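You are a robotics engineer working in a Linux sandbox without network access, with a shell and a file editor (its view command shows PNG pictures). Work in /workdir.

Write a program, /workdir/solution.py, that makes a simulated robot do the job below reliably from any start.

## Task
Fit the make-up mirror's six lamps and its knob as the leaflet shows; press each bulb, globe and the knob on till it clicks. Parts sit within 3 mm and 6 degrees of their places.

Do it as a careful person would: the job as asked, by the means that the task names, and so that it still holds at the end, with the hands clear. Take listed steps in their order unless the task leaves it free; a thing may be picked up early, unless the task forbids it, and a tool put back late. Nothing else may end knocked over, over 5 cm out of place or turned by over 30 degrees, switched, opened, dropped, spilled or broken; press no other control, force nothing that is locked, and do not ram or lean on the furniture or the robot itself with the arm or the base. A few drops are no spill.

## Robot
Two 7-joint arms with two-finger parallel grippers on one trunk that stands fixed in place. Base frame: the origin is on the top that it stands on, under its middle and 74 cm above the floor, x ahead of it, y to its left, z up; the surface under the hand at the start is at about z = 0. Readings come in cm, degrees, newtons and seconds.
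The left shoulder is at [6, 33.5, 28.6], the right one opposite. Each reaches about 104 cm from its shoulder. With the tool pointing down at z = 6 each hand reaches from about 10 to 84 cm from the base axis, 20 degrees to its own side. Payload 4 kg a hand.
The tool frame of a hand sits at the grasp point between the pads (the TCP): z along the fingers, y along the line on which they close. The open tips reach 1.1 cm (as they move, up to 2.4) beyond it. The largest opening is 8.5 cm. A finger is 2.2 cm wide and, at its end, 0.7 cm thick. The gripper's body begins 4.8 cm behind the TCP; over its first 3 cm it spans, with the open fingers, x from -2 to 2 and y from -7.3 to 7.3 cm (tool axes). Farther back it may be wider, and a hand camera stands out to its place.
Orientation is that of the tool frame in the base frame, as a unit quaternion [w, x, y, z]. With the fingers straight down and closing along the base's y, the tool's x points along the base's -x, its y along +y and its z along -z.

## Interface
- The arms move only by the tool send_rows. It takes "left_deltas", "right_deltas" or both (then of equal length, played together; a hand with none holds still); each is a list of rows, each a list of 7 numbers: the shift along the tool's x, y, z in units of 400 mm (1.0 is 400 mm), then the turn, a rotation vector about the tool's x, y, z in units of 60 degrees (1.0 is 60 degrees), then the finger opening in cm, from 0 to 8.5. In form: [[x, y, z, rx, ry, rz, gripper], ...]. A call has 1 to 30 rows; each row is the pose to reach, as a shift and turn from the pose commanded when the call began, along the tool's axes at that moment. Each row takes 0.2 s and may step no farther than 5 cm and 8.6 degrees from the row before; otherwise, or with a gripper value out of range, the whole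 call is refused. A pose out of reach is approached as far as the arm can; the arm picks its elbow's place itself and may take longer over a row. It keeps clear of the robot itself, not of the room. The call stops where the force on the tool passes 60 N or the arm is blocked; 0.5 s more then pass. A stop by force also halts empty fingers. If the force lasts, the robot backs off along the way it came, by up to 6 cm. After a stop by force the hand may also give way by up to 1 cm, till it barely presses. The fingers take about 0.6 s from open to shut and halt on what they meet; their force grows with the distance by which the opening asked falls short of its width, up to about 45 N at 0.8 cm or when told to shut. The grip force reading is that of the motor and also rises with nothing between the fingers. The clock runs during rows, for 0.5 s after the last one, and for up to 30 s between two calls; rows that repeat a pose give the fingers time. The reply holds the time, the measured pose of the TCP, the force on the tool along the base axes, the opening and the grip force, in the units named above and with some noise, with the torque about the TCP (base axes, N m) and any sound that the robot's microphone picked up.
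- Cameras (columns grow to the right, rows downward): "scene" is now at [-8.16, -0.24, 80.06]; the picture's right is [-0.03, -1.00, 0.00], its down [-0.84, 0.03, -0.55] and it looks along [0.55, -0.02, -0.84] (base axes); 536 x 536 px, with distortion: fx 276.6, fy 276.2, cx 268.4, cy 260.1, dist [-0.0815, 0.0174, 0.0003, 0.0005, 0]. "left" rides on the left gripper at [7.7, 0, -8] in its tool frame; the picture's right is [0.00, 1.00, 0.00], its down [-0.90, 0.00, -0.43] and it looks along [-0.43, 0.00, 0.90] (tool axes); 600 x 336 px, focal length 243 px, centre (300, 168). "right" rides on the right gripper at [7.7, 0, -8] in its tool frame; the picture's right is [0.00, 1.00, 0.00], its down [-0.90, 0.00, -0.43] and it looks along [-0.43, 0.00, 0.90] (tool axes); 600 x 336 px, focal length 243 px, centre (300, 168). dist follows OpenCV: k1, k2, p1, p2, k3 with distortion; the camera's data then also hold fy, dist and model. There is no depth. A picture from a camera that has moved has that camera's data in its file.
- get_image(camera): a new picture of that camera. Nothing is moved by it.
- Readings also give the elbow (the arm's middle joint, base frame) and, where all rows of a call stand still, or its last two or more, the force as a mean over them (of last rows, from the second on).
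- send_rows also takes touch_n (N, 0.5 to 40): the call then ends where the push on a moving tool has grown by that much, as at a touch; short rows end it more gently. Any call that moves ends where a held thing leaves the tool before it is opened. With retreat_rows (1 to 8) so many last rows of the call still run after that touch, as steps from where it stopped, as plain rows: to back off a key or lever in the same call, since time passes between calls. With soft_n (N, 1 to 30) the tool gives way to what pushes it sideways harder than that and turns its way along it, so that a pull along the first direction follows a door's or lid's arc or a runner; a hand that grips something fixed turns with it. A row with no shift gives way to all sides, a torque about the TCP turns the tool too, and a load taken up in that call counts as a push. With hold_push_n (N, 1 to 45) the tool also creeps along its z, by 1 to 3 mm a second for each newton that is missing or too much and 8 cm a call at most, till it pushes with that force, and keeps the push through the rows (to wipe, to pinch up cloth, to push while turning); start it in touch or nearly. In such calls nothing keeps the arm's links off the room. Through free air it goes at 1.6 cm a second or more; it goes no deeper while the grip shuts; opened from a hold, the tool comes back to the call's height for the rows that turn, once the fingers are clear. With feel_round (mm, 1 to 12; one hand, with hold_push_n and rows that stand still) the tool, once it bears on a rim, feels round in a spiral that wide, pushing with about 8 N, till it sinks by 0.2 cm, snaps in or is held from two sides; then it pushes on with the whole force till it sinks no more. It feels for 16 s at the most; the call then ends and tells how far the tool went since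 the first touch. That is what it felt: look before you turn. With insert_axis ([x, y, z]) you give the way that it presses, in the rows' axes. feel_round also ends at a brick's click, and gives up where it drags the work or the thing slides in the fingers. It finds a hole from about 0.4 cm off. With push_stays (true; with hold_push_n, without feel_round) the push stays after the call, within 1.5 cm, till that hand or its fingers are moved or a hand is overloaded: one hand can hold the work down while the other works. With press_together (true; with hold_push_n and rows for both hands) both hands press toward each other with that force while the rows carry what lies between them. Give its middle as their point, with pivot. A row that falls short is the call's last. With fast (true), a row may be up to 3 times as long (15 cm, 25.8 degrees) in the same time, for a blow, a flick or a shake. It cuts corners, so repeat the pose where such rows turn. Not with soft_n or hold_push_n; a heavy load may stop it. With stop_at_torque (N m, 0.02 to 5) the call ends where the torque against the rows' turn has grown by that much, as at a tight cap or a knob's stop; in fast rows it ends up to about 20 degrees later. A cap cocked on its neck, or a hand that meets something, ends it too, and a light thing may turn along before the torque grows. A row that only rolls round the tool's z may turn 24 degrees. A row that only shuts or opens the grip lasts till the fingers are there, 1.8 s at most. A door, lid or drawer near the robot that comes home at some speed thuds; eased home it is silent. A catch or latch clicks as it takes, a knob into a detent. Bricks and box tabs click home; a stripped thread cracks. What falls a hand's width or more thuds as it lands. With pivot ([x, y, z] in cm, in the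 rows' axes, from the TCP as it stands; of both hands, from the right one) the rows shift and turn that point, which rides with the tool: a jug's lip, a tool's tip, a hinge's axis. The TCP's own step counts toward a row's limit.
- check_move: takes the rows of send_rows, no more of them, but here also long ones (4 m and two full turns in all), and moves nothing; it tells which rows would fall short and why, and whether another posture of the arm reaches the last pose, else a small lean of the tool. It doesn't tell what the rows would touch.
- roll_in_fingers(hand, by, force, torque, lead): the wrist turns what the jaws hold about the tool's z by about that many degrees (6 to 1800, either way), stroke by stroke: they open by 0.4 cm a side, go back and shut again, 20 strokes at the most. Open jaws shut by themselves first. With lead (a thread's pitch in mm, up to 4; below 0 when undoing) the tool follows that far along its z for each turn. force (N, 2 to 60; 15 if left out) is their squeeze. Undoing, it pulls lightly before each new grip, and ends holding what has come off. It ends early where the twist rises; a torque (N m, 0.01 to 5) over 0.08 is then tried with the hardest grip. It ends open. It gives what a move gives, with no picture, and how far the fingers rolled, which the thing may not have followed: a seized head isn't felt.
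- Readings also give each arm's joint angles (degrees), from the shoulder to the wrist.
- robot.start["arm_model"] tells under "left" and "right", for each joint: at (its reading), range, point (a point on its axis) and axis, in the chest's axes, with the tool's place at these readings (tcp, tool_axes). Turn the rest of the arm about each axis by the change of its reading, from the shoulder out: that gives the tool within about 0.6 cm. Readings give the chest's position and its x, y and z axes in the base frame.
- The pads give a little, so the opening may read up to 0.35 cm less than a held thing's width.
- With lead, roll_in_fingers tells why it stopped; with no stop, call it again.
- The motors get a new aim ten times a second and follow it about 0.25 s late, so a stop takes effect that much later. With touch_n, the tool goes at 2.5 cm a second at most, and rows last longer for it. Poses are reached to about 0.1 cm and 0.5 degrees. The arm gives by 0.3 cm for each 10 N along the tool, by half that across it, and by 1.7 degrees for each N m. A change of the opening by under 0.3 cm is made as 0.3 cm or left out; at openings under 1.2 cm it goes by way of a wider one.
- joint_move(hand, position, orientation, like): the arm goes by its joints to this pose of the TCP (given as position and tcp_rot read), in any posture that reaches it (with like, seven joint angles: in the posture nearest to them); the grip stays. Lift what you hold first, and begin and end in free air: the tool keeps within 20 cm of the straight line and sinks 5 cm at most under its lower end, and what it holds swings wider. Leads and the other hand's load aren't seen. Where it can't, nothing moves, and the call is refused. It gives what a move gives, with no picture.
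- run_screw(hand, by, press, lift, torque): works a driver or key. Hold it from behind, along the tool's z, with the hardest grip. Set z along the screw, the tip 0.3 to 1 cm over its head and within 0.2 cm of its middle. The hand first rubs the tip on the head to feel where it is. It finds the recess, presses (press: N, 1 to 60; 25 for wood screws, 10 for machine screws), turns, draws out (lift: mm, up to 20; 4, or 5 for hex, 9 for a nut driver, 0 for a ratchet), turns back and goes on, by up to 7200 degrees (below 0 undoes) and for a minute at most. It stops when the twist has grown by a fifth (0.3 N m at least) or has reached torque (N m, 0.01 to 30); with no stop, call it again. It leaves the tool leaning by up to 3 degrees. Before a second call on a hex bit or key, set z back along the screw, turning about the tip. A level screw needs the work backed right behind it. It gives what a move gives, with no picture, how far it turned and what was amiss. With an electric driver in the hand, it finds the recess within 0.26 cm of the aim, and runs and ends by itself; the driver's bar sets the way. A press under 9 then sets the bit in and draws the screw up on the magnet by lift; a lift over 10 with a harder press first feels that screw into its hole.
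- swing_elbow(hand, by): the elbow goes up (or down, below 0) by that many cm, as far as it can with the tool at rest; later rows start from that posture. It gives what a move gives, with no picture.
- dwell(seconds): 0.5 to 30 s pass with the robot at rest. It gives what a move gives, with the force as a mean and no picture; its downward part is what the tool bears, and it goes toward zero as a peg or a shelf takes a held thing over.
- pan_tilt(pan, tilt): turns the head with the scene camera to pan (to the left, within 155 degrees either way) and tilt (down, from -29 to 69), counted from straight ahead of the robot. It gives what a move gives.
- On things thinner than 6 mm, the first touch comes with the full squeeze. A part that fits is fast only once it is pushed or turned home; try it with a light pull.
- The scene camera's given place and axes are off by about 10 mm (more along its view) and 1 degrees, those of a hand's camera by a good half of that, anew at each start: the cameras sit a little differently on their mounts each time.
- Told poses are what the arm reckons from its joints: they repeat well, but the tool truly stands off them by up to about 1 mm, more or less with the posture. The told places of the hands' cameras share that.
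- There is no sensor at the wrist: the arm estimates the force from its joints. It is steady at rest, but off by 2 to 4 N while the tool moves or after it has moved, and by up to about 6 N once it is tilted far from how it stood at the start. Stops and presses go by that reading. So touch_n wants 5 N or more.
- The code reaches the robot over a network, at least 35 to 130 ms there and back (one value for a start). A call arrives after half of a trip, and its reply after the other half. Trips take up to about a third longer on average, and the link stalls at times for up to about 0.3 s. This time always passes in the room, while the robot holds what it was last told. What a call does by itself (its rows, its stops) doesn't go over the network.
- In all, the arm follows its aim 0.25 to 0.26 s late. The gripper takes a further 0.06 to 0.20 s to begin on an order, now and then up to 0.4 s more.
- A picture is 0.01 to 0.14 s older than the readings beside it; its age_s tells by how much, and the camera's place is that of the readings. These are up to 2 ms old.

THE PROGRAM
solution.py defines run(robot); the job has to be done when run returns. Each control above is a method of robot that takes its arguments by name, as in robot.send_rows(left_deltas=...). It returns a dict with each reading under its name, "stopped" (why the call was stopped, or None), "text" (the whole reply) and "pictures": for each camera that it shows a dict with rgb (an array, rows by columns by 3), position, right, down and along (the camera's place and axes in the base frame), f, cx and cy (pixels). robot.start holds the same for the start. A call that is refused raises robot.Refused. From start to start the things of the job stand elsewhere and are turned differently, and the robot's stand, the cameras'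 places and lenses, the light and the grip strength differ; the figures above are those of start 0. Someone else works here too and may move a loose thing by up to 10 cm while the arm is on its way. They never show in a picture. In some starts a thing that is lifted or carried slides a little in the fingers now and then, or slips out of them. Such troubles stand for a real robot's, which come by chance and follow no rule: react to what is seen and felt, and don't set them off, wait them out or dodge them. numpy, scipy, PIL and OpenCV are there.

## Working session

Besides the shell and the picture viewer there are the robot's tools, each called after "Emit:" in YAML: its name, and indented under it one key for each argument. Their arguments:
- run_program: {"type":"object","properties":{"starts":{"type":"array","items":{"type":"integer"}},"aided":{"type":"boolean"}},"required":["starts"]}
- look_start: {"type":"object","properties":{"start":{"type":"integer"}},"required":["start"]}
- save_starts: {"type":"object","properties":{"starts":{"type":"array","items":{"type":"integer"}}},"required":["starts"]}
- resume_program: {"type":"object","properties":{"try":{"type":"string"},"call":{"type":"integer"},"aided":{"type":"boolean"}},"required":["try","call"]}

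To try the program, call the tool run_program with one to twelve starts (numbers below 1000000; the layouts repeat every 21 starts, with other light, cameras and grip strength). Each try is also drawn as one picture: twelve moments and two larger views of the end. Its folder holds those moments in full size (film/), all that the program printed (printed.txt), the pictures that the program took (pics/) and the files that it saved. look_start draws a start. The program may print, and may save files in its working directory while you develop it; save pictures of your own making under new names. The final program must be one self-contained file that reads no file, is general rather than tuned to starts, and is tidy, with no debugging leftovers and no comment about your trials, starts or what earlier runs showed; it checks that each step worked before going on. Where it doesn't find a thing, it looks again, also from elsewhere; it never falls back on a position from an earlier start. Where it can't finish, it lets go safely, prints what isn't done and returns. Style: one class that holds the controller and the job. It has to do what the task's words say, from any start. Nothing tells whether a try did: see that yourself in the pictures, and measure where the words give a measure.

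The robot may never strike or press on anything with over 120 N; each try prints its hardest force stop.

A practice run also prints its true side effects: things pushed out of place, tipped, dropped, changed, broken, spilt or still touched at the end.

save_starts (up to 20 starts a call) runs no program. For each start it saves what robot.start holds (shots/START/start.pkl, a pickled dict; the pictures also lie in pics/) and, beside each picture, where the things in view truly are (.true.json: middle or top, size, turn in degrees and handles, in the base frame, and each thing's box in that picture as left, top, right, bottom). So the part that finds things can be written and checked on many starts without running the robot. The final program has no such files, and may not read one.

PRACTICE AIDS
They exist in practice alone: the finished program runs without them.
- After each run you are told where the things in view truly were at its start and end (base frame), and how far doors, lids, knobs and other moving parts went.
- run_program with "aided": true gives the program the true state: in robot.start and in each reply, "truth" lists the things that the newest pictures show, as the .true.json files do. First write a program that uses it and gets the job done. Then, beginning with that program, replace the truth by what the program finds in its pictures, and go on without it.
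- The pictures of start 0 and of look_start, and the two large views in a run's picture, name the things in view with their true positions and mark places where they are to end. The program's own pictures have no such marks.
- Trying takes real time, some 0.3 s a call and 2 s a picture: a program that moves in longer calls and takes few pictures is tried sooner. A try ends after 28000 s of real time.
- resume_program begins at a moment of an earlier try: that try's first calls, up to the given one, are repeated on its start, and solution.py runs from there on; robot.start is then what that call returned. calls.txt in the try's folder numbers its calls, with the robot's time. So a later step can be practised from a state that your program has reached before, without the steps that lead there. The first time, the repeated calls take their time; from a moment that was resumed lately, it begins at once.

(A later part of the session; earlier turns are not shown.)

```bash
cd /workdir && wc -l src/core.py && sed -n 1,420p src/core.py
```

```text
1150 src/core.py
"""Fits the six lamps and the knob of the make-up mirror, in the leaflet's order.

Lengths are in cm and angles in degrees. Poses are 4 x 4 matrices in the base frame. A part's
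frame lies in the middle of its foot, with z along its axis and x along a bulb's blade.
"""
from itertools import product
from types import SimpleNamespace as Record

import cv2
import numpy as np
from numpy.linalg import inv, norm
from scipy import ndimage
from scipy.optimize import least_squares, linear_sum_assignment
from scipy.spatial.transform import Rotation


# ---------------------------------------------------------------- geometry

def shift(x=0.0, y=0.0, z=0.0):
    pose = np.eye(4)
    pose[:3, 3] = x, y, z
    return pose


def turn(x=0.0, y=0.0, z=0.0):
    """The turn by a rotation vector."""
    pose = np.eye(4)
    pose[:3, :3] = Rotation.from_rotvec([x, y, z], degrees=True).as_matrix()
    return pose


def downward(x, y, z, yaw):
    """A tool pose with the fingers straight down."""
    return shift(x, y, z) @ turn(z=yaw) @ turn(y=180)


def rotation_vector(pose):
    return Rotation.from_matrix(pose[:3, :3]).as_rotvec(degrees=True)


def apply(pose, points):
    return np.asarray(points) @ pose[:3, :3].T + pose[:3, 3]


def unit(vector):
    return vector / max(norm(vector), 1e-9)


def angle(a, b):
    """The angle between two unit vectors."""
    return np.degrees(np.arccos(np.clip(a @ b, -1, 1)))


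def lattice(xs, ys, zs):
    return np.array(list(product(xs, ys, zs)), float)


def rings(*levels):
    """Points of a solid of revolution, given as (height, radius) pairs."""
    around = np.linspace(0, 2 * np.pi, 36, endpoint=False)
    return np.concatenate([np.c_[r * np.cos(around), r * np.sin(around), z + 0 * around] for z, r in levels])


def solid(top, half_x=0.0, half_y=0.0, radius=0.0, dome=0.0):
    """An obstacle: a column under the pose `top`, its plan a rounded rectangle."""
    return inv(top), half_x, half_y, radius, dome


def distance(points, solids):
    """How far each point is from the nearest obstacle; below zero inside one."""
    def corner(a, b):
        return np.hypot(np.maximum(a, 0), np.maximum(b, 0)) + np.minimum(np.maximum(a, b), 0)

    nearest = np.full(points.shape[:-1], np.inf)
    for frame, half_x, half_y, radius, dome in solids:
        local = apply(frame, points)
        beside = corner(abs(local[..., 0]) - half_x, abs(local[..., 1]) - half_y) - radius
        nearest = np.minimum(nearest, corner(beside, local[..., 2]) - dome)
    return nearest


# ---------------------------------------------------------------- the robot and the things of the job

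SIDE = {'left': 1, 'right': -1}
OTHER = {'left': 'right', 'right': 'left'}
UP = np.array([0.0, 0.0, 1.0])

# waist: where the pads hold a part, above its foot. entry, home: the foot's height over the table
# where the part meets its seat and where it is fitted. The kinds stand in the leaflet's order.
KINDS = {
    'collar': Record(count=6, height=1.0, radius=2.2, waist=0.8, entry=5.2, home=3.2),
    'bulb': Record(count=6, height=3.9, radius=0.78, waist=2.85, entry=5.2, home=4.3),
    'globe': Record(count=6, height=5.45, radius=2.4, waist=3.1, entry=5.2, home=4.2),
    'knob': Record(count=1, height=1.8, radius=1.3, waist=1.3, entry=4.4, home=3.2),
}
BLADE_THICKNESS = 0.45
FRAME_TOP, SOCKET_TOP, TRAY_FLOOR, TRAY_RIM = 3.2, 5.2, 0.5, 1.1
SOCKETS = lattice([-9, 0, 9], [13.7, -13.7], [0])
SPINDLE = np.array([11.55, 0, 0])
# Where a blade is tried in its slot, the likeliest first: along the slot, across it, and turned.
PECKS = sorted(product((0, 0.12, -0.12), (0, 0.22, -0.22), range(-30, 31, 10)),
               key=lambda peck: norm(np.divide(peck, (0.11, 0.2, 20))))

BALL = rings(*[(3.1 + 2.4 * np.sin(a), 2.4 * np.cos(a)) for a in np.radians(np.arange(-50, 90, 8))])
NECK = rings((0, 1.5), (1.4, 1.5))
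GLASS = rings((1.7, 0.75), (3.6, 0.75), (3.85, 0.65), (3.95, 0.45))
BASE = np.r_[rings((0.9, 0.8), (1.7, 0.8)), lattice([-0.5, 0.5], [-0.22, 0.22], [0])]
BODIES = {'collar': rings((0, 2.2), (1, 2.2)), 'bulb': np.r_[GLASS, BASE], 'globe': np.r_[BALL, NECK],
          'knob': rings((0, 1.3), (1.8, 1.3))}

# What a thing looks like: convex pieces as (colour, +1 or -1 for a hole, depth of a wall, points).
STANDING = {
    'collar': [('brass', 1, 0.85, rings((0.9, 2.2), (1.05, 2.05))), ('brass', -1, 0.85, rings((0.9, 1.36)))],
    'bulb': [('yellow', 1, 0, GLASS)],
    'globe': [('white', 1, 0, BALL), ('white', 1, 0, NECK)],
    'knob': [('brass', 1, 1.6, rings((1.65, 1.3), (1.8, 1.15)))],
}
TOPPLED = {
    'collar': [('brass', 1, 0, BODIES['collar'])] + [('brass', -1, 0, rings((z, 1.36))) for z in (0.1, 0.9)],
    'bulb': [('yellow', 1, 0, GLASS), ('white', 1, 0, BASE)],
    'globe': STANDING['globe'],
    'knob': [('brass', 1, 0, BODIES['knob'])],
}
MIRROR = [('pink', 1, 0, lattice([-14, 14], [-18, 18], [0, FRAME_TOP]))]
TRAY = [('tray', 1, 0, np.concatenate([rings((0.3, 0.9), (1, 0.9)) + corner
                                       for corner in lattice([-14, 14], [-9.5, 9.5], [0])]))]
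LEAFLET_CORNER = [('table', -1, 0, np.r_[lattice([0, -6], [-5, 5], [0]), lattice([-6], [-5, 5], [8.2])])]
# For a first guess from above: the kind, its tilt, and the height, radius and width of its ring or spot.
RESTS = [('collar', 0, 1.0, 1.8, 0.4), ('bulb', 0, 3.4, 0, 0.6), ('globe', 0, 3.1, 0, 1.6), ('knob', 0, 1.8, 0, 0.9),
         ('bulb', 90, 0.8, 0, 0.6)]
FALLS = [('collar', 20, 1.5, 1.8, 0.4), ('collar', 50, 2.0, 0, 1.6), ('collar', 80, 2.2, 0, 1.2),
         ('bulb', 70, 1.5, 0, 0.6), ('bulb', 110, 1.0, 0, 0.6), ('knob', 90, 1.3, 0, 0.9),
         ('globe', 80, 2.4, 0, 1.6), ('globe', 125, 2.4, 0, 1.6)]
# The ways in which a fit may move a thing, each as a shift and a turn.
FREE = np.diag([1.0, 1, 1, 30, 30, 30])
SLIDE, SLIDE_AND_TURN = FREE[:2], FREE[[0, 1, 5]]


def fingertip(opening):
    """How far the fingertips reach beyond the TCP."""
    return float(np.interp(opening, [0, 1.6, 4.4, 6.5, 8.5], [2.38, 2.42, 2.17, 1.75, 1.06]))


def finger_pieces(opening):
    """Points on the convex pieces of both fingers, in the tool frame."""
    tip, half = fingertip(opening), opening / 2
    pad = lattice(np.linspace(-1.1, 1.1, 5), [half, half + 0.38, half + 0.75], [tip, tip - 1.8, tip - 3.6])
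    joint = lattice([-1.4, 0, 1.4], [half, half + 1.5], [tip - 3.7])
    bend = lattice([-1.4, 0, 1.4], [half + 3.2], [tip - 4.5])
    knuckle = lattice([-2, 0, 2], np.linspace(half + 0.5, 6.9, 4), [-5.3])
    return [piece * [1, side, 1] for piece in (pad, np.r_[joint, bend], np.r_[bend, knuckle]) for side in (1, -1)]


def hand_points(opening):
    """Points on the fingers, the camera and the wrist, in the tool frame."""
    wrist = rings((-8, 4), (-13, 5), (-19, 5), (-25, 5.5), (-31, 6))[::3]
    return np.concatenate(finger_pieces(opening) + [lattice([5.5, 7.7, 9.2], [-1.5, 0, 1.5], [-7]), wrist])


def stands(pose):
    return pose[2, 2] > 0.99


def heading(pose):
    """Where a toppled part's top points."""
    return np.degrees(np.arctan2(pose[1, 2], pose[0, 2]))


def middle(kind, pose):
    return apply(pose, UP * KINDS[kind].height / 2)


def part_solid(kind, pose):
    spec = KINDS[kind]
    if pose[2, 2] < 0.7:
        top = middle(kind, pose) + UP * spec.radius
        return solid(shift(*top) @ turn(z=heading(pose)), spec.height / 2, spec.radius)
    if kind == 'globe':
        return solid(pose @ shift(z=spec.height - spec.radius), dome=spec.radius)
    return solid(pose @ shift(z=spec.height), radius=spec.radius)


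def swap_ends(part):
    """Takes the part's other end for its top, leaving its looks as they are."""
    swap = shift(z=KINDS[part.kind].height) @ turn(x=180)
    part.pose = part.pose @ swap
    part.shape = [(colour, sign, -wall, apply(swap, points)) for colour, sign, wall, points in part.shape]


def awkwardness(kind, pose):
    """How unhandy a part is when left so. A bulb is best lying with its blade on edge."""
    tilt = angle(pose[:3, 2], UP)
    if kind == 'bulb':
        return 0.3 * abs(tilt - 90) + 10 * abs(pose[2, 1])
    if kind == 'collar':
        return 0.5 * min(tilt, 180 - tilt)
    return min(tilt, 16 + abs(tilt - 80) / 4)


# ---------------------------------------------------------------- pictures

def colour_maps(rgb):
    """For each colour of the job a map from 0 to 1, white-balanced on the table."""
    def ramp(value, low, high):
        return np.clip((value - low) / (high - low), 0, 1)

    image = cv2.GaussianBlur(rgb.astype(np.float32), (0, 0), 0.7) + 8
    chroma, light = np.log(image[..., ::2] / image[..., 1:2]), image.max(2)
    glint = ramp(image[..., :2].min(2), 235, 255) * ramp(chroma[..., 0], -0.06, -0.03)
    cast = chroma - np.float32([-0.12, -0.10])
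    table = (norm(cast, axis=2) < 0.09) & (chroma.sum(2) < -0.12) & (light > 90) & (light < 240)
    if table.mean() > 0.03:
        chroma -= np.median(cast[table], axis=0)
    red, blue = chroma[..., 0], chroma[..., 1]
    green, tint, lit = -(red + blue) / 2, abs(red - blue) / 2, ramp(light, 50, 80)
    yellow = ramp(-blue, 0.22, 0.5) * ramp(red, -0.25, -0.1)
    return {
        'yellow': yellow,
        'brass': np.maximum(yellow, glint),
        'white': ramp(abs(green), 0.09, 0.03) * ramp(tint, 0.14, 0.07) * lit,
        'table': ramp(green, 0.03, 0.08) * ramp(tint, 0.12, 0.06) * lit,
        'tray': np.maximum(ramp(blue, 0.1, 0.35), ramp(-red, 0.2, 0.45) * ramp(blue, -0.2, -0.1)),
        'pink': ramp(red, 0.08, 0.22) * ramp(abs(blue - 0.09), 0.2, 0.12),
    }


def project(view, points, camera=None):
    local = apply(inv(view.camera if camera is None else camera), points)
    return local[..., :2] / np.maximum(local[..., 2:], 0.5) * view.focal + view.centre


def sample(image, pixels):
    return cv2.remap(image, pixels.astype(np.float32), None, cv2.INTER_LINEAR)


def hide(view, points):
    """Leaves what lies behind these points out of all further matching."""
    points = points[apply(inv(view.camera), points)[:, 2] > 1]
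    if len(points):
        hull = cv2.convexHull(project(view, points).round().astype(np.int32))
        cv2.fillConvexPoly(view.free, hull, 0)
        cv2.polylines(view.free, [hull], True, 0, 3)


def find_slots(view):
    """The pixels of dark spots that have white all around them."""
    grey = view.rgb.min(2).astype(np.float32)
    filled = cv2.morphologyEx(grey, cv2.MORPH_CLOSE, cv2.getStructuringElement(cv2.MORPH_ELLIPSE, (17, 17)))
    labels, _ = ndimage.label(np.pad(((grey < 0.7 * filled) & (filled > 100))[4:-4, 4:-4], 4))
    slots = []
    for label, box in enumerate(ndimage.find_objects(labels), 1):
        box = tuple(slice(span.start - 4, span.stop + 4) for span in box)
        spot = labels[box] == label
        if not 8 <= spot.sum() <= 600:
            continue
        wide = ndimage.binary_dilation(spot, iterations=2)
        rim = view.rgb[box][ndimage.binary_dilation(wide) & ~wide] + 1.0
        white = np.median(rim.min(1))
        if np.percentile(rim.min(1) / rim.max(1), 25) > 0.78 and np.percentile(rim.min(1), 15) > 0.65 * white:
            depth = (white - grey[box]) / max(white - grey[box][spot].min(), 1)
            row, column = ndimage.center_of_mass(np.clip(depth / 0.7 - 0.15, 0, 1) * wide + 1e-6)
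            slots.append([column + box[1].start, row + box[0].start])
    return np.reshape(slots, (-1, 2))


def shows_bore(view, pose):
    """Whether the upper face of a knob has a dark hole in its middle."""
    face = apply(pose, [rings((KINDS['knob'].height, radius)) for radius in (0.08, 0.16, 0.24, 0.6, 0.75, 0.9)])
    red = sample(view.rgb[..., 0].astype(np.float32), project(view, face))
    return np.percentile(red[:3], 20) < 0.55 * np.percentile(red[3:], 20)


def on_level(view, pixels, height):
    """The points at this height that the pixels show."""
    rays = np.c_[(pixels - view.centre) / view.focal, np.ones(len(pixels))] @ view.camera[:3, :3].T
    return view.camera[:3, 3] + rays * (height - view.camera[2, 3]) / rays[:, 2:]


def outlines(views, shape, pose):
    """Per view and piece: its map, points on the outline, their normals and the pixels per cm."""
    for view in views:
        depth, drawn = apply(inv(view.camera), pose[:3, 3])[2], []
        if depth < 4:
            continue
        for colour, sign, wall, points in shape:
            points = apply(pose, points)
            pixels = project(view, points)
            hull = cv2.convexHull(pixels.astype(np.float32), returnPoints=False)[:, 0]
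            hull = np.r_[hull, hull[0]]
            edges = np.diff(pixels[hull], axis=0)
            lengths = norm(edges, axis=1) + 1e-9
            at = np.interp(np.linspace(0.01, 0.99, 40) * lengths.sum(), np.r_[0, lengths.cumsum()], range(len(hull)))
            k = at.astype(int)
            points = points[hull[k]] + (at - k)[:, None] * (points[hull[k + 1]] - points[hull[k]])
            outward = edges[:, ::-1] * [1, -1] / lengths[:, None]
            drawn.append(Record(colour=colour, sign=sign, wall=wall, points=points, normals=sign * outward[k],
                                sides=outward, reach=(outward * pixels[hull[:-1]]).sum(1)))
        for piece in drawn:
            pixels = project(view, piece.points)
            shown = ((project(view, piece.points - piece.wall * pose[:3, 2]) - pixels) * piece.normals).sum(1) < 1
            for other in drawn:
                if other is not piece and (other.colour, other.sign) == (piece.colour, piece.sign):
                    shown &= ((pixels + piece.normals) @ other.sides.T > other.reach).any(1) == (piece.sign > 0)
            if shown.any():
                yield view, view.maps[piece.colour], piece.points[shown], piece.normals[shown], view.focal / depth


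def contrast(views, shape, pose, offsets=np.zeros((1, 3)), gap=0.25):
    """For each offset of the pose: how well the colour ends at the outline, up to 1."""
    total, seen = np.zeros(len(offsets)), np.zeros(len(offsets))
    for view, colour, points, normals, scale in outlines(views, shape, pose):
        pixels, step = project(view, points + offsets[:, None]), normals * max(gap * scale, 1.5)
        free = sample(view.free, pixels - step) * sample(view.free, pixels + step)
        total += (free * (sample(colour, pixels - step) - sample(colour, pixels + step))).sum(1)
        seen += free.sum(1)
    return total / np.maximum(seen, 18 * min(len(views), 2))


def refine(views, shape, pose, moves, gap=0.25, steps=4):
    """Brings the outline onto the colour's edge by robust least squares, using only these moves."""
    for _ in range(steps):
        pivot = apply(pose, shape[0][3].mean(0))
        slopes, misses, weights = [np.zeros((0, len(moves) + 1))], [np.zeros(0)], [np.zeros(0)]
        for view, colour, points, normals, scale in outlines(views, shape, pose):
            pixels, along = project(view, points), np.linspace(-1, 1, 13) * max(1.2 * gap * scale, 3)
            lines = pixels + along[:, None, None] * normals
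            fall = np.clip(-np.diff(sample(colour, lines), axis=0), 0, 1) * sample(view.free, lines).min(0)
            misses.append((along[1:] + along[:-1]) / 2 @ fall ** 2 / ((fall ** 2).sum(0) + 1e-9))
            weights.append(np.minimum(fall.sum(0), 1) ** 2)
            moved = points + (moves[:, None, :3] + np.cross(np.radians(moves[:, None, 3:]), points - pivot)) / 100
            slopes.append(np.c_[100 * ((project(view, moved) - pixels) * normals).sum(2).T, np.ones(len(points))])
        slopes, misses, weights = map(np.concatenate, (slopes, misses, weights))
        trust = weights
        for _ in range(4):
            step = np.linalg.solve(slopes.T * trust @ slopes + 4 * np.eye(len(moves) + 1), slopes.T * trust @ misses)
            trust = weights / (1 + ((slopes @ step - misses) / (3 * gap)) ** 2)
        step = step[:-1] @ moves
        pose = shift(*pivot + step[:3]) @ turn(*step[3:]) @ shift(*-pivot) @ pose
    return pose, contrast(views, shape, pose, gap=gap)[0]


def locate(views, shape, poses, reach, moves, gap=0.25, lifts=(0,)):
    """The best fit that starts from one of the poses, shifted within reach, and its contrast."""
    steps = np.linspace(-reach, reach, 2 * int(np.ceil(reach / gap)) + 1)
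    offsets = lattice(steps, steps, lifts)
    scores = [contrast(views, shape, pose, offsets, gap) - 0.02 * norm(offsets, axis=1) / reach for pose in poses]
    which, where = np.unravel_index(np.argmax(scores), np.shape(scores))
    return refine(views, shape, shift(*offsets[where]) @ poses[which], moves, gap)


def find_spots(views, floor, colour, height, radius, width):
    """Points of a grid on the floor, a quarter of a cm apart, over which a ring or spot shows."""
    total = seen = 0
    for view in views:
        pixels = project(view, floor + UP * height)
        free = sample(view.free, pixels)
        total, seen = total + free * sample(view.maps[colour], pixels), seen + free
    span = np.hypot(*np.mgrid[-20:21, -20:21]) / 4
    inner, around = np.exp(-((span - radius) / width) ** 2), np.exp(-(span / (radius + 2.5 * width)) ** 2)
    match = cv2.filter2D(total / np.maximum(seen, 1), -1, inner / inner.sum() - 0.7 * around / around.sum())
    peaks = (match == ndimage.maximum_filter(match, 5)) & (match > 0.18)
    return floor[peaks][np.argsort(-match[peaks])[:20]]


def guess_parts(views, floor, attitudes):
    """For each attitude and each spot of its colour, the part that fits best there."""
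    for attitude in attitudes:
        kind, tilt, *looks = attitude
        shape, lying = (TOPPLED if tilt else STANDING)[kind], turn(y=tilt)
        centre = apply(lying, shape[0][3]).mean(0)
        lying = shift(-centre[0], 0, -apply(lying, BODIES[kind])[:, 2].min()) @ lying
        yaws = range(0, 360, 15 if kind == 'bulb' else 30) if tilt else [0]
        for spot in find_spots(views, floor, shape[0][0], *looks):
            poses = [shift(*spot) @ turn(z=yaw) @ lying for yaw in yaws]
            if attitude in RESTS:
                pose, score = locate(views, shape, poses, 0.5, SLIDE_AND_TURN if tilt else SLIDE)
            else:
                pose, _ = locate(views, shape, poses, 1.0, FREE, 0.4, (0, 0.6, 1.2))
                pose, score = refine(views, shape, pose, FREE)
                pose = shift(*pose[:3, 3]) @ turn(z=heading(pose)) @ turn(y=angle(pose[:3, 2], UP))
            doubt = 0.12 * (attitude in FALLS) + 0.16 * (kind == 'knob')
            yield Record(kind=kind, pose=pose, shape=shape, score=score * (1 - doubt))


# ---------------------------------------------------------------- the controller and the job

class MirrorFitter:
    """Drives both arms through the job. A step that goes wrong raises RuntimeError."""

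    def __init__(self, robot):
        self.robot = robot
        self.reading = robot.start
        self.aim = {hand: self.tool(hand) for hand in SIDE}
        self.opening = {hand: 8.5 for hand in SIDE}
        self.mount = {hand: np.eye(4) for hand in SIDE}
        self.held = {hand: None for hand in SIDE}
        self.clicks = 0
        self.mirror = None
        self.trays = {}
        self.leaflet = {}
        self.parts = []
        self.fitted = {kind: set() for kind in KINDS}
        self.tallest = TRAY_FLOOR + KINDS['globe'].height
        self.knob_top = UP
        self.failed = []
        self.unsure = list(SIDE)

    # ------------------------------------------------------------ arms

    def tool(self, hand):
        w, x, y, z = self.reading[hand + '_tcp_rot']
        pose = shift(*self.reading[hand + '_position'])
        pose[:3, :3] = Rotation.from_quat([x, y, z, w]).as_matrix()
        return pose

    def width(self, hand):
        return self.reading[hand + '_gripper_width']

    def force(self, hand):
        return np.array(self.reading[hand + '_wrist_force'])
```

```bash
cd /workdir && sed -n 420,800p src/core.py
```

```text
        return np.array(self.reading[hand + '_wrist_force'])

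    def shoulder(self, hand):
        return np.add(self.robot.start['arm_model'][hand]['point'][1], self.robot.start['chest position'])

    def posture(self, hand, pose):
        """With the elbow up: the stretch from shoulder to wrist, the wrist's bend and its roll."""
        model = self.robot.start['arm_model'][hand]
        joints, axes, tool = np.array(model['point']), np.array(model['axis']), np.array(model['tool_axes'])
        upper, fore = norm(joints[3] - joints[1]), norm(joints[5] - joints[3])
        span = pose[:3, 3] - norm(model['tcp'] - joints[5]) * pose[:3, 2] - self.shoulder(hand)
        stretch, out = norm(span), unit(span)
        along = (upper ** 2 - fore ** 2 + stretch ** 2) / (2 * stretch)
        forearm = unit(span - along * out - np.sqrt(max(upper ** 2 - along ** 2, 0)) * unit(UP - out[2] * out))
        hinge = np.cross(forearm, pose[:3, 2]) @ pose[:3, :2]
        roll = np.degrees(np.arctan2(*hinge) - np.arctan2(*tool[:2] @ axes[5])) + self.roll(hand, model['at'])
        return stretch, angle(forearm, pose[:3, 2]), (roll + 180) % 360 - 180

    def roll(self, hand, joint_angles=None):
        """The last joint's angle, counted about the tool's z."""
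        model = self.robot.start['arm_model'][hand]
        joint_angles = self.reading[hand + '_joint angles'] if joint_angles is None else joint_angles
        return joint_angles[6] * np.sign(np.dot(model['axis'][6], model['tool_axes'][2]))

    def strain(self, hand, pose):
        """0 for an easy pose, rising toward the arm's limits, and infinite past them."""
        stretch, bend, roll = self.posture(hand, pose)
        near = np.array([(stretch - 65) / 6.5, (32 - stretch) / 6, (28 - bend) / 14, (bend - 95) / 15,
                         (abs(roll) - 135) / 28]).clip(0)
        return np.inf if near.max() > 1 else 4 * near @ near

    def send(self, hand, poses, **options):
        """Plays one row per pose. Tells whether they all ran."""
        start, rows = self.aim[hand], []
        for pose in poses:
            delta = inv(start) @ pose
            rows.append([*map(float, np.r_[delta[:3, 3] / 40, rotation_vector(delta) / 60, self.opening[hand]])])
        self.reading = self.robot.send_rows(**{hand + '_deltas': rows}, **options)
        self.clicks += self.reading['text'].count('snap')
        self.aim[hand] = poses[-1]
        if self.reading['stopped'] and 'touch_n' in options:
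            way = unit(poses[-1][:3, 3] - start[:3, 3])
            self.aim[hand] = shift(*way * (way @ (self.tool(hand) - start)[:3, 3])) @ start
        elif self.reading['stopped'] or 'feel_round' in options:
            self.aim[hand] = self.tool(hand)
        part = self.held[hand]
        if part and self.width(hand) < part.width - min(0.35, part.width / 2):
            self.held[hand] = None
            raise RuntimeError(f'the {part.kind} slipped out of the {hand} hand')
        return not self.reading['stopped']

    def line(self, hand, start, goal, roll, step):
        """Poses on a straight way, turning the way round that the wrist's range allows."""
        tilt = angle(start[:3, 2], goal[:3, 2])
        swing = tilt * unit(np.cross(start[:3, 2], goal[:3, 2]))
        twist = rotation_vector(inv(turn(*swing) @ start) @ goal)[2]
        if abs(twist) > 2:
            twist += 360 * round((self.posture(hand, goal)[2] - roll - twist) / 360)
        way = (goal - start)[:3, 3]
        count = int(np.ceil(max(norm(way) / step, np.hypot(twist, tilt) / 8, 1)))
        poses = [turn(*swing * k / count) @ start @ turn(z=twist * k / count) for k in range(1, count + 1)]
        for k, pose in enumerate(poses, 1):
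            pose[:3, 3] = start[:3, 3] + way * k / count
        return poses, roll + twist

    def move(self, hand, *goals):
        """Goes through free air by way of the goals, and makes sure that the last is reached."""
        for _ in range(3):
            poses, start, roll = [], self.aim[hand], self.roll(hand)
            for goal in goals:
                leg, roll = self.line(hand, start, goal, roll, 4.0)
                poses, start = poses + poses[-1:] + leg, goal
            for first in range(0, len(poses), 20):
                if not self.send(hand, poses[first:first + 20]):
                    raise RuntimeError(f'the {hand} arm was stopped: {self.reading["stopped"]}')
            miss = inv(start) @ self.tool(hand)
            if norm(miss[:3, 3]) < 0.3 and norm(rotation_vector(miss)) < 1.5:
                self.aim[hand] = start @ shift(*0.3 * miss[:3, 3]) @ turn(*0.3 * rotation_vector(miss))
                return
            self.aim[hand], goals = self.tool(hand), goals[-1:]
        raise RuntimeError(f'the {hand} arm fell short of its goal')

    def feel(self, hand, goal, step=0.5, touch=7):
        """Goes slowly toward the goal. Tells whether it touched something on the way."""
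        poses, _ = self.line(hand, self.aim[hand], goal, self.roll(hand), step)
        for first in range(0, len(poses), 30):
            if not self.send(hand, poses[first:first + 30], touch_n=touch):
                return True
        return False

    def grip(self, hand, opening):
        self.opening[hand] = opening
        self.send(hand, [self.aim[hand]] * 2)

    def let_go(self, hand):
        part, self.held[hand] = self.held[hand], None
        self.grip(hand, part.width + 1.3)

    def raised(self, hand, pose):
        """The pose, lifted until the hand and what it holds pass over everything."""
        points, part = hand_points(self.opening[hand]), self.held[hand]
        if part:
            points = np.r_[points, apply(part.grip, BODIES[part.kind])]
        return shift(z=max(0, self.tallest + 1.4 - apply(pose, points)[:, 2].min())) @ pose

    def travel(self, hand, goal, opening=None):
        """Goes up, over and to the raised goal; beside the leaflet it only slides along x."""
        if opening is not None:
            self.opening[hand] = opening
        start, goal = self.raised(hand, self.aim[hand]), self.raised(hand, goal)
        out, back = (shift(max(0, 35 - pose[0, 3])) @ pose for pose in (start, goal))
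        stops = [start, out, back] if norm((goal - start)[:2, 3]) > 3 or norm(goal - start) > 3 else [start]
        self.move(hand, *[a for a, b in zip(stops, stops[1:] + [goal]) if norm(a - b) > 0.01], goal)

    def parking_place(self, hand):
        return downward(44, 48 * SIDE[hand], 24, 90 * SIDE[hand])

    def parked(self, hand):
        return norm(self.aim[hand] - self.parking_place(hand)) < 1

    def park(self, hand):
        """Takes the hand out of the other's way, with the elbow up."""
        if not self.parked(hand):
            self.travel(hand, self.parking_place(hand))
            if abs(self.reading[hand + '_joint angles'][2]) > 25:
                self.reading = self.robot.swing_elbow(hand=hand, by=25)

    # ------------------------------------------------------------ finding things

    def look(self, hand):
        picture = self.robot.get_image(camera=hand)['pictures'][hand]
        told = shift(*picture['position'])
        told[:3, :3] = Rotation.from_matrix(np.c_[picture['right'], picture['down'], picture['along']]).as_matrix()
        view = Record(rgb=picture['rgb'], maps=colour_maps(picture['rgb']), told=told, camera=told @ self.mount[hand],
                      focal=picture['f'], centre=np.array([picture['cx'], picture['cy']]),
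                      free=np.ones(picture['rgb'].shape[:2], np.float32))
        for piece in finger_pieces(self.width(hand)):
            hide(view, apply(self.tool(hand), np.r_[piece, piece - 2 * UP]))
        return view

    def look_from(self, hand, x, y, z, yaw, tilt=0):
        """Takes a picture from a place in the mirror's frame; y and yaw count toward the hand's side."""
        self.travel(hand, self.mirror @ downward(x, y * SIDE[hand], z, yaw * SIDE[hand]) @ turn(y=tilt))
        return self.look(hand)

    def find_mirror(self, hand):
        """Finds the pink frame in front of the robot, from more places if need be."""
        views = []
        for x, y, yaw in ((44, 0, 180), (46, 8, 90), (46, 2, 270), (50, 14, 180)):
            self.travel(hand, downward(x, y * SIDE[hand], 28, yaw * SIDE[hand]) @ turn(y=10))
            views.append(self.look(hand))
            pose, _ = locate(views, MIRROR, [shift(47) @ turn(z=k) for k in (-12, 0, 12)], 18, SLIDE_AND_TURN, 1.5)
            pose, score = locate(views, MIRROR, [pose], 3, SLIDE_AND_TURN, 1.5)
            if score > 0.6:
                self.mirror = pose
                return
        raise RuntimeError('the mirror was not found')

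    def calibrate(self, hand):
        """Finds how the camera sits on its mount, and the mirror's exact place, from the sockets' slots."""
        sightings = []
        places = ((0, 8, 22, 180), (0, 8, 14, 270), (-4, 14, 12, 180), (0, 17, 12, 90), (0, 14, 24, 90),
                  (0, 11, 12, 250), (4, 12, 13, 160), (0, 14, 14, 110))
        for count, place in enumerate(places, 1):
            view = self.look_from(hand, *place)
            pixels = find_slots(view)
            for socket in SOCKETS + UP * SOCKET_TOP:
                gaps = norm(on_level(view, pixels, SOCKET_TOP) - apply(self.mirror, socket), axis=1)
                if (gaps < 2.5).any():
                    sightings.append((view, socket, pixels[gaps.argmin()]))
            if count < 5:
                continue

            def poses(x):
                return shift(*x[:3]) @ turn(*x[3:6]), self.mirror @ shift(*x[6:8]) @ turn(z=x[8])

            def misses(x):
                mount, mirror = poses(x)
                return np.concatenate([0.2 * x[:6]] + [project(view, apply(mirror, socket), view.told @ mount) - pixel
                                                       for view, socket, pixel in sightings])

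            fit = least_squares(misses, np.zeros(9), loss='soft_l1', f_scale=0.4)
            fit = least_squares(misses, fit.x, loss='cauchy', f_scale=0.4)
            if (norm(fit.fun[6:].reshape(-1, 2), axis=1) < 0.8).sum() >= max(13, 0.7 * len(sightings)):
                self.mount[hand], self.mirror = poses(fit.x)
                return
        raise RuntimeError(f'the {hand} camera did not see the sockets well enough')

    def take_stock(self):
        """Surveys the sides that may have changed, and searches more widely while a part is missing."""
        while self.unsure:
            self.survey(self.unsure[-1])
            self.unsure.pop()
        for hand in SIDE:
            if any(len(self.loose(kind)) + len(self.fitted[kind]) < spec.count for kind, spec in KINDS.items()):
                self.survey(hand, thorough=True)

    def loose(self, kind):
        return sorted((part for part in self.parts if part.kind == kind), key=lambda part: -part.score)

    def survey(self, hand, thorough=False):
        """Looks over the hand's side of the table and lists the loose parts on it anew."""
        self.park(OTHER[hand])
        side = SIDE[hand]
        places = [(-4, 49, 24, 90, 10), (-4, 38, 24, 90, 10), (-4, 27, 24, 90, 10), (-8, 20, 24, 90, 10)]
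        if thorough:
            places += [(x, y, 22, 180, 15) for x, y in ((-8, 8), (6, 8), (6, 26), (6, 46), (-11, 46), (-11, 26))]
        views = [self.look_from(hand, *place) for place in places]
        tray, score = locate(views, TRAY, [self.mirror @ shift(y=32.5 * side)], 10, SLIDE_AND_TURN, 1)
        if score > 0.5:
            self.trays[hand], _ = locate(views, TRAY, [tray], 1, SLIDE_AND_TURN)
        if hand not in self.leaflet:
            corner = self.mirror @ shift(-20, 17 * side)
            seen, score = locate(views, LEAFLET_CORNER, [corner], 12, SLIDE_AND_TURN, 0.8)
            self.leaflet[hand] = seen if score > 0.25 else corner
        self.parts = [part for part in self.parts if side * (part.pose - self.mirror)[1, 3] < 0]
        wedge = np.concatenate([lattice([-x], side * np.arange(-30, 6, 5), [0, 1.37 * x]) for x in range(24)])
        for view in views:
            for socket in SOCKETS:
                hide(view, apply(self.mirror, socket + rings((FRAME_TOP, 1.2), (SOCKET_TOP, 1.2))))
            for kind in KINDS:
                for seat in self.fitted[kind]:
                    hide(view, apply(self.seat(kind, seat), BODIES[kind]))
            hide(view, apply(self.leaflet[hand], wedge))
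        if thorough:
            self.search(views, np.arange(-14, 14, 0.25), side * np.arange(-2, 18, 0.25), FRAME_TOP)
        for view in views:
            hide(view, apply(self.mirror, lattice(range(-14, 15, 4), range(-18, 19, 4), [0, FRAME_TOP])))
        self.search(views, np.arange(-38, 24, 0.25), side * np.arange(0, 64, 0.25), 0)

    def search(self, views, xs, ys, level):
        """Adds the loose parts that the views show in an area: first the plain cases, then the rest."""
        area = apply(self.mirror, lattice(xs, ys, [0])).reshape(len(xs), len(ys), 3)
        area[..., 2] = np.maximum(self.floor(area), level)
        for attitudes, enough in ((RESTS, 0.8), (RESTS + FALLS, 0.5)):
            for part in sorted(guess_parts(views, area, attitudes), key=lambda part: -part.score):
                room = distance(middle(part.kind, part.pose), [part_solid(p.kind, p.pose) for p in self.parts])
                if room > 0.1 and min(part.score, contrast(views, part.shape, part.pose)[0]) > enough:
                    if part.kind == 'bulb' and stands(part.pose):
                        # It stands in a holder, whose slot runs along the tray.
                        tray = self.trays.get(self.nearer(part.pose), self.mirror)
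                        part.pose = shift(*part.pose[:3, 3] + 0.1 * UP) @ turn(*rotation_vector(tray))
                    if part.kind == 'knob' and part.pose[:3, 2] @ self.knob_top < -0.3:
                        swap_ends(part)
                    self.parts.append(part)
                    for view in views:
                        hide(view, apply(part.pose, BODIES[part.kind]))

    def floor(self, points):
        """The height of the table or tray under the points."""
        height = np.zeros(np.shape(points)[:-1])
        for tray in self.trays.values():
            height[(abs(apply(inv(tray), points)[..., :2]) < [15, 10.5]).all(-1)] = TRAY_FLOOR
        return height

    def seat(self, kind, seat):
        """The pose of a part that is fitted."""
        place = SPINDLE if kind == 'knob' else SOCKETS[seat]
        return self.mirror @ shift(*place + UP * KINDS[kind].home) @ turn(z=90)

    def obstacles(self, but=None):
        """All that the hand must keep clear of, the table first."""
        solids = [solid(shift(z=-0.4), 200, 200), solid(self.mirror @ shift(z=FRAME_TOP - 0.4), 14, 18)]
        solids += [solid(self.mirror @ shift(*socket + UP * SOCKET_TOP), radius=1.2) for socket in SOCKETS]
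        solids += [solid(shift(*self.shoulder(hand) + 8 * UP), radius=7) for hand in SIDE]
        for hand, tray in self.trays.items():
            solids += [solid(tray @ shift(14.75 * k, 0, TRAY_RIM - 0.05), 0.25, 10.5) for k in (1, -1)]
            solids += [solid(tray @ shift(0, 10.25 * k, TRAY_RIM - 0.05), 15, 0.25) for k in (1, -1)]
            for x in (-10.5, -3, 4.5):
                solids.append(solid(tray @ shift(x, -7.2 * SIDE[hand], 1.5), radius=1.1))
                solids.append(solid(tray @ shift(x, 6.4 * SIDE[hand], TRAY_RIM - 0.05), radius=0.85))
        for hand, corner in self.leaflet.items():
            solids.append(solid(corner @ shift(-9.65, -6 * SIDE[hand], 13.25) @ turn(y=54) @ shift(z=0.5), 16.5, 11.5))
        solids += [part_solid(kind, self.seat(kind, seat)) for kind in KINDS for seat in self.fitted[kind]]
        return solids + [part_solid(part.kind, part.pose) for part in self.parts if part is not but]

    # ------------------------------------------------------------ taking and putting down

    def grasps(self, part):
        """Ways to take a part. A direct one leads on to its seat; after any other it is put down again."""
        spec, floor, found = KINDS[part.kind], apply(part.pose, BODIES[part.kind])[:, 2].min(), []

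        def offer(along, yaw, width, cost, direct, pitches=(0,), leans=(0,), asides=(0,), spares=(0.7, 0.35)):
            for pitch, lean, aside, hold, spare in product(pitches, leans, asides, (0.22, 0.65), spares):
                pose = downward(*apply(part.pose, UP * along), yaw) @ turn(y=pitch) @ turn(x=lean) @ shift(aside)
                lowest = pose[2, 3] - 1.1 * abs(pose[2, 0]) - (width / 2 + spare + 0.4) * abs(pose[2, 1])
                depth = min(1.0, (floor + hold - lowest) / pose[2, 2])
                if depth < 0.1 or depth == 1 and hold > 0.5:
                    continue
                extra = 0.1 * abs(pitch) + 0.3 * abs(lean) + 2 * abs(aside) + 4 * (0.7 - spare) + 12 * max(0, 0.55 - depth)
                if part.kind != 'bulb':
                    extra += (angle(pose[:3, 2], -part.pose[:3, 2]) / 30) ** 2
                found.append(Record(pose=pose @ shift(z=depth - fingertip(width)), opening=width + 2 * spare,
                                    width=width, direct=direct, cost=cost + extra))

        pitches, across = range(-54, 55, 9), 2 * spec.radius
        if stands(part.pose):
            for yaw in range(0, 360, 15):
                cost = 2 * (part.kind == 'bulb' and yaw % 180 != 90)
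                offer(spec.waist, rotation_vector(part.pose)[2] + yaw, across, cost, True, (0, -18, 18))
        elif part.kind != 'bulb':
            along = 0.9 + 0.4 * part.pose[2, 2] if part.kind == 'knob' else spec.waist
            for yaw in range(0, 360, 45 if part.pose[2, 2] < -0.99 else 180):
                offer(along, heading(part.pose) + yaw, across, 8, False, pitches, (0, -10, 10), (0, -0.5, 0.5))
        else:
            if abs(part.pose[2, 2]) < 0.1:
                offer(-0.5, heading(part.pose), BLADE_THICKNESS, 0, True, leans=(0, -10, 10), spares=(0.7, 0.45))
            for yaw, along, width in ((0, 1.8, across), (0, 3.0, across), (90, spec.height / 2, spec.height)):
                for half_turn in (0, 180):
                    offer(along, heading(part.pose) + yaw + half_turn, width, 12 + 2 * (yaw > 0), False,
                          pitches, (0, -8, 8), (0, -0.6, 0.6), (0.35,))
        return found

    def nearer(self, pose):
        return 'left' if pose[1, 3] > self.mirror[1, 3] else 'right'

    def choose(self, hand, options, obstacles):
        """The option with the best mix of room for the hand, ease for the arm and its own cost, or None."""
        for option in options:
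            option.cost += (self.strain(hand, option.pose) + self.strain(hand, shift(z=9) @ option.pose)
                            + 0.004 * abs(self.posture(hand, option.pose)[2] - self.roll(hand)))
        options = [option for option in options if option.cost < np.inf]
        if options:
            bodies = {(opening, width): np.concatenate([hand_points(opening)] + finger_pieces(width)[:2])
                      for opening, width in {(option.opening, option.width) for option in options}}
            points = np.array([apply(option.pose, bodies[option.opening, option.width]) for option in options])
            for option, room in zip(options, distance(points, obstacles).min(1)):
                option.cost += 15 * max(0, 0.5 - room) + 25 * (room < 0.05) if room > -0.2 else np.inf
        return min((option for option in options if option.cost < np.inf), key=lambda o: o.cost, default=None)

    def plan_grasp(self, hand, part):
        """The best grasp that is unlike those that have failed, or None."""
        options = self.grasps(part)
        for option in options:
            option.cost += sum(12 * np.exp(-2 * norm(option.pose - pose) ** 2) for pose in self.failed)
        return self.choose(hand, options, self.obstacles(but=part))

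    def sight(self, hand, part, moves=SLIDE):
        """The part's pose, measured anew from where the hand stands, or None where it isn't seen."""
        view, top = self.look(hand), apply(part.pose, BODIES[part.kind])[:, 2].max()
        for other in self.parts:
            points = apply(other.pose, BODIES[other.kind])
            if points[:, 2].max() > top + 0.5:
                hide(view, points)
        pose, score = locate([view], part.shape, [part.pose], 0.75, moves)
        if score < 0.15:
            return None
        if part.kind == 'knob' and stands(pose) and shows_bore(view, pose):
            self.knob_top = -UP
            raise RuntimeError('the knob is upside down')
        return pose if score > 0.35 else part.pose

    def pick(self, hand, part, grasp):
        """Takes a part, watching it on the way down. Tells whether the grasp is a direct one."""
        self.park(OTHER[hand])
        try:
            self.travel(hand, grasp.pose, grasp.opening)
            seen = self.sight(hand, part, SLIDE if abs(part.pose[2, 2]) > 0.99 else SLIDE_AND_TURN)
            if seen is None:
                raise RuntimeError(f'the {part.kind} is not where it was')
            part.pose = seen
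            grasp = self.plan_grasp(hand, part) or grasp
            self.travel(hand, grasp.pose, grasp.opening)
            self.reach_down(hand, part, grasp)
            self.close_on(hand, part, grasp)
        except RuntimeError:
            self.failed.append(grasp.pose)
            raise
        if not stands(part.pose):
            self.leave_edge(hand)
        self.move(hand, self.raised(hand, self.aim[hand]))
        return grasp.direct

    def reach_down(self, hand, part, grasp):
        """Lowers the open fingers beside the part, with a last look from just above it."""
        over = apply(part.pose, BODIES[part.kind])[:, 2].max() + 0.7 - apply(grasp.pose, UP * fingertip(grasp.width))[2]
        if self.feel(hand, shift(z=over) @ grasp.pose):
            raise RuntimeError(f'something is in the way of the {part.kind}')
        seen = self.sight(hand, part)
        if seen is None:
            raise RuntimeError(f'the {part.kind} is no longer under the hand')
```

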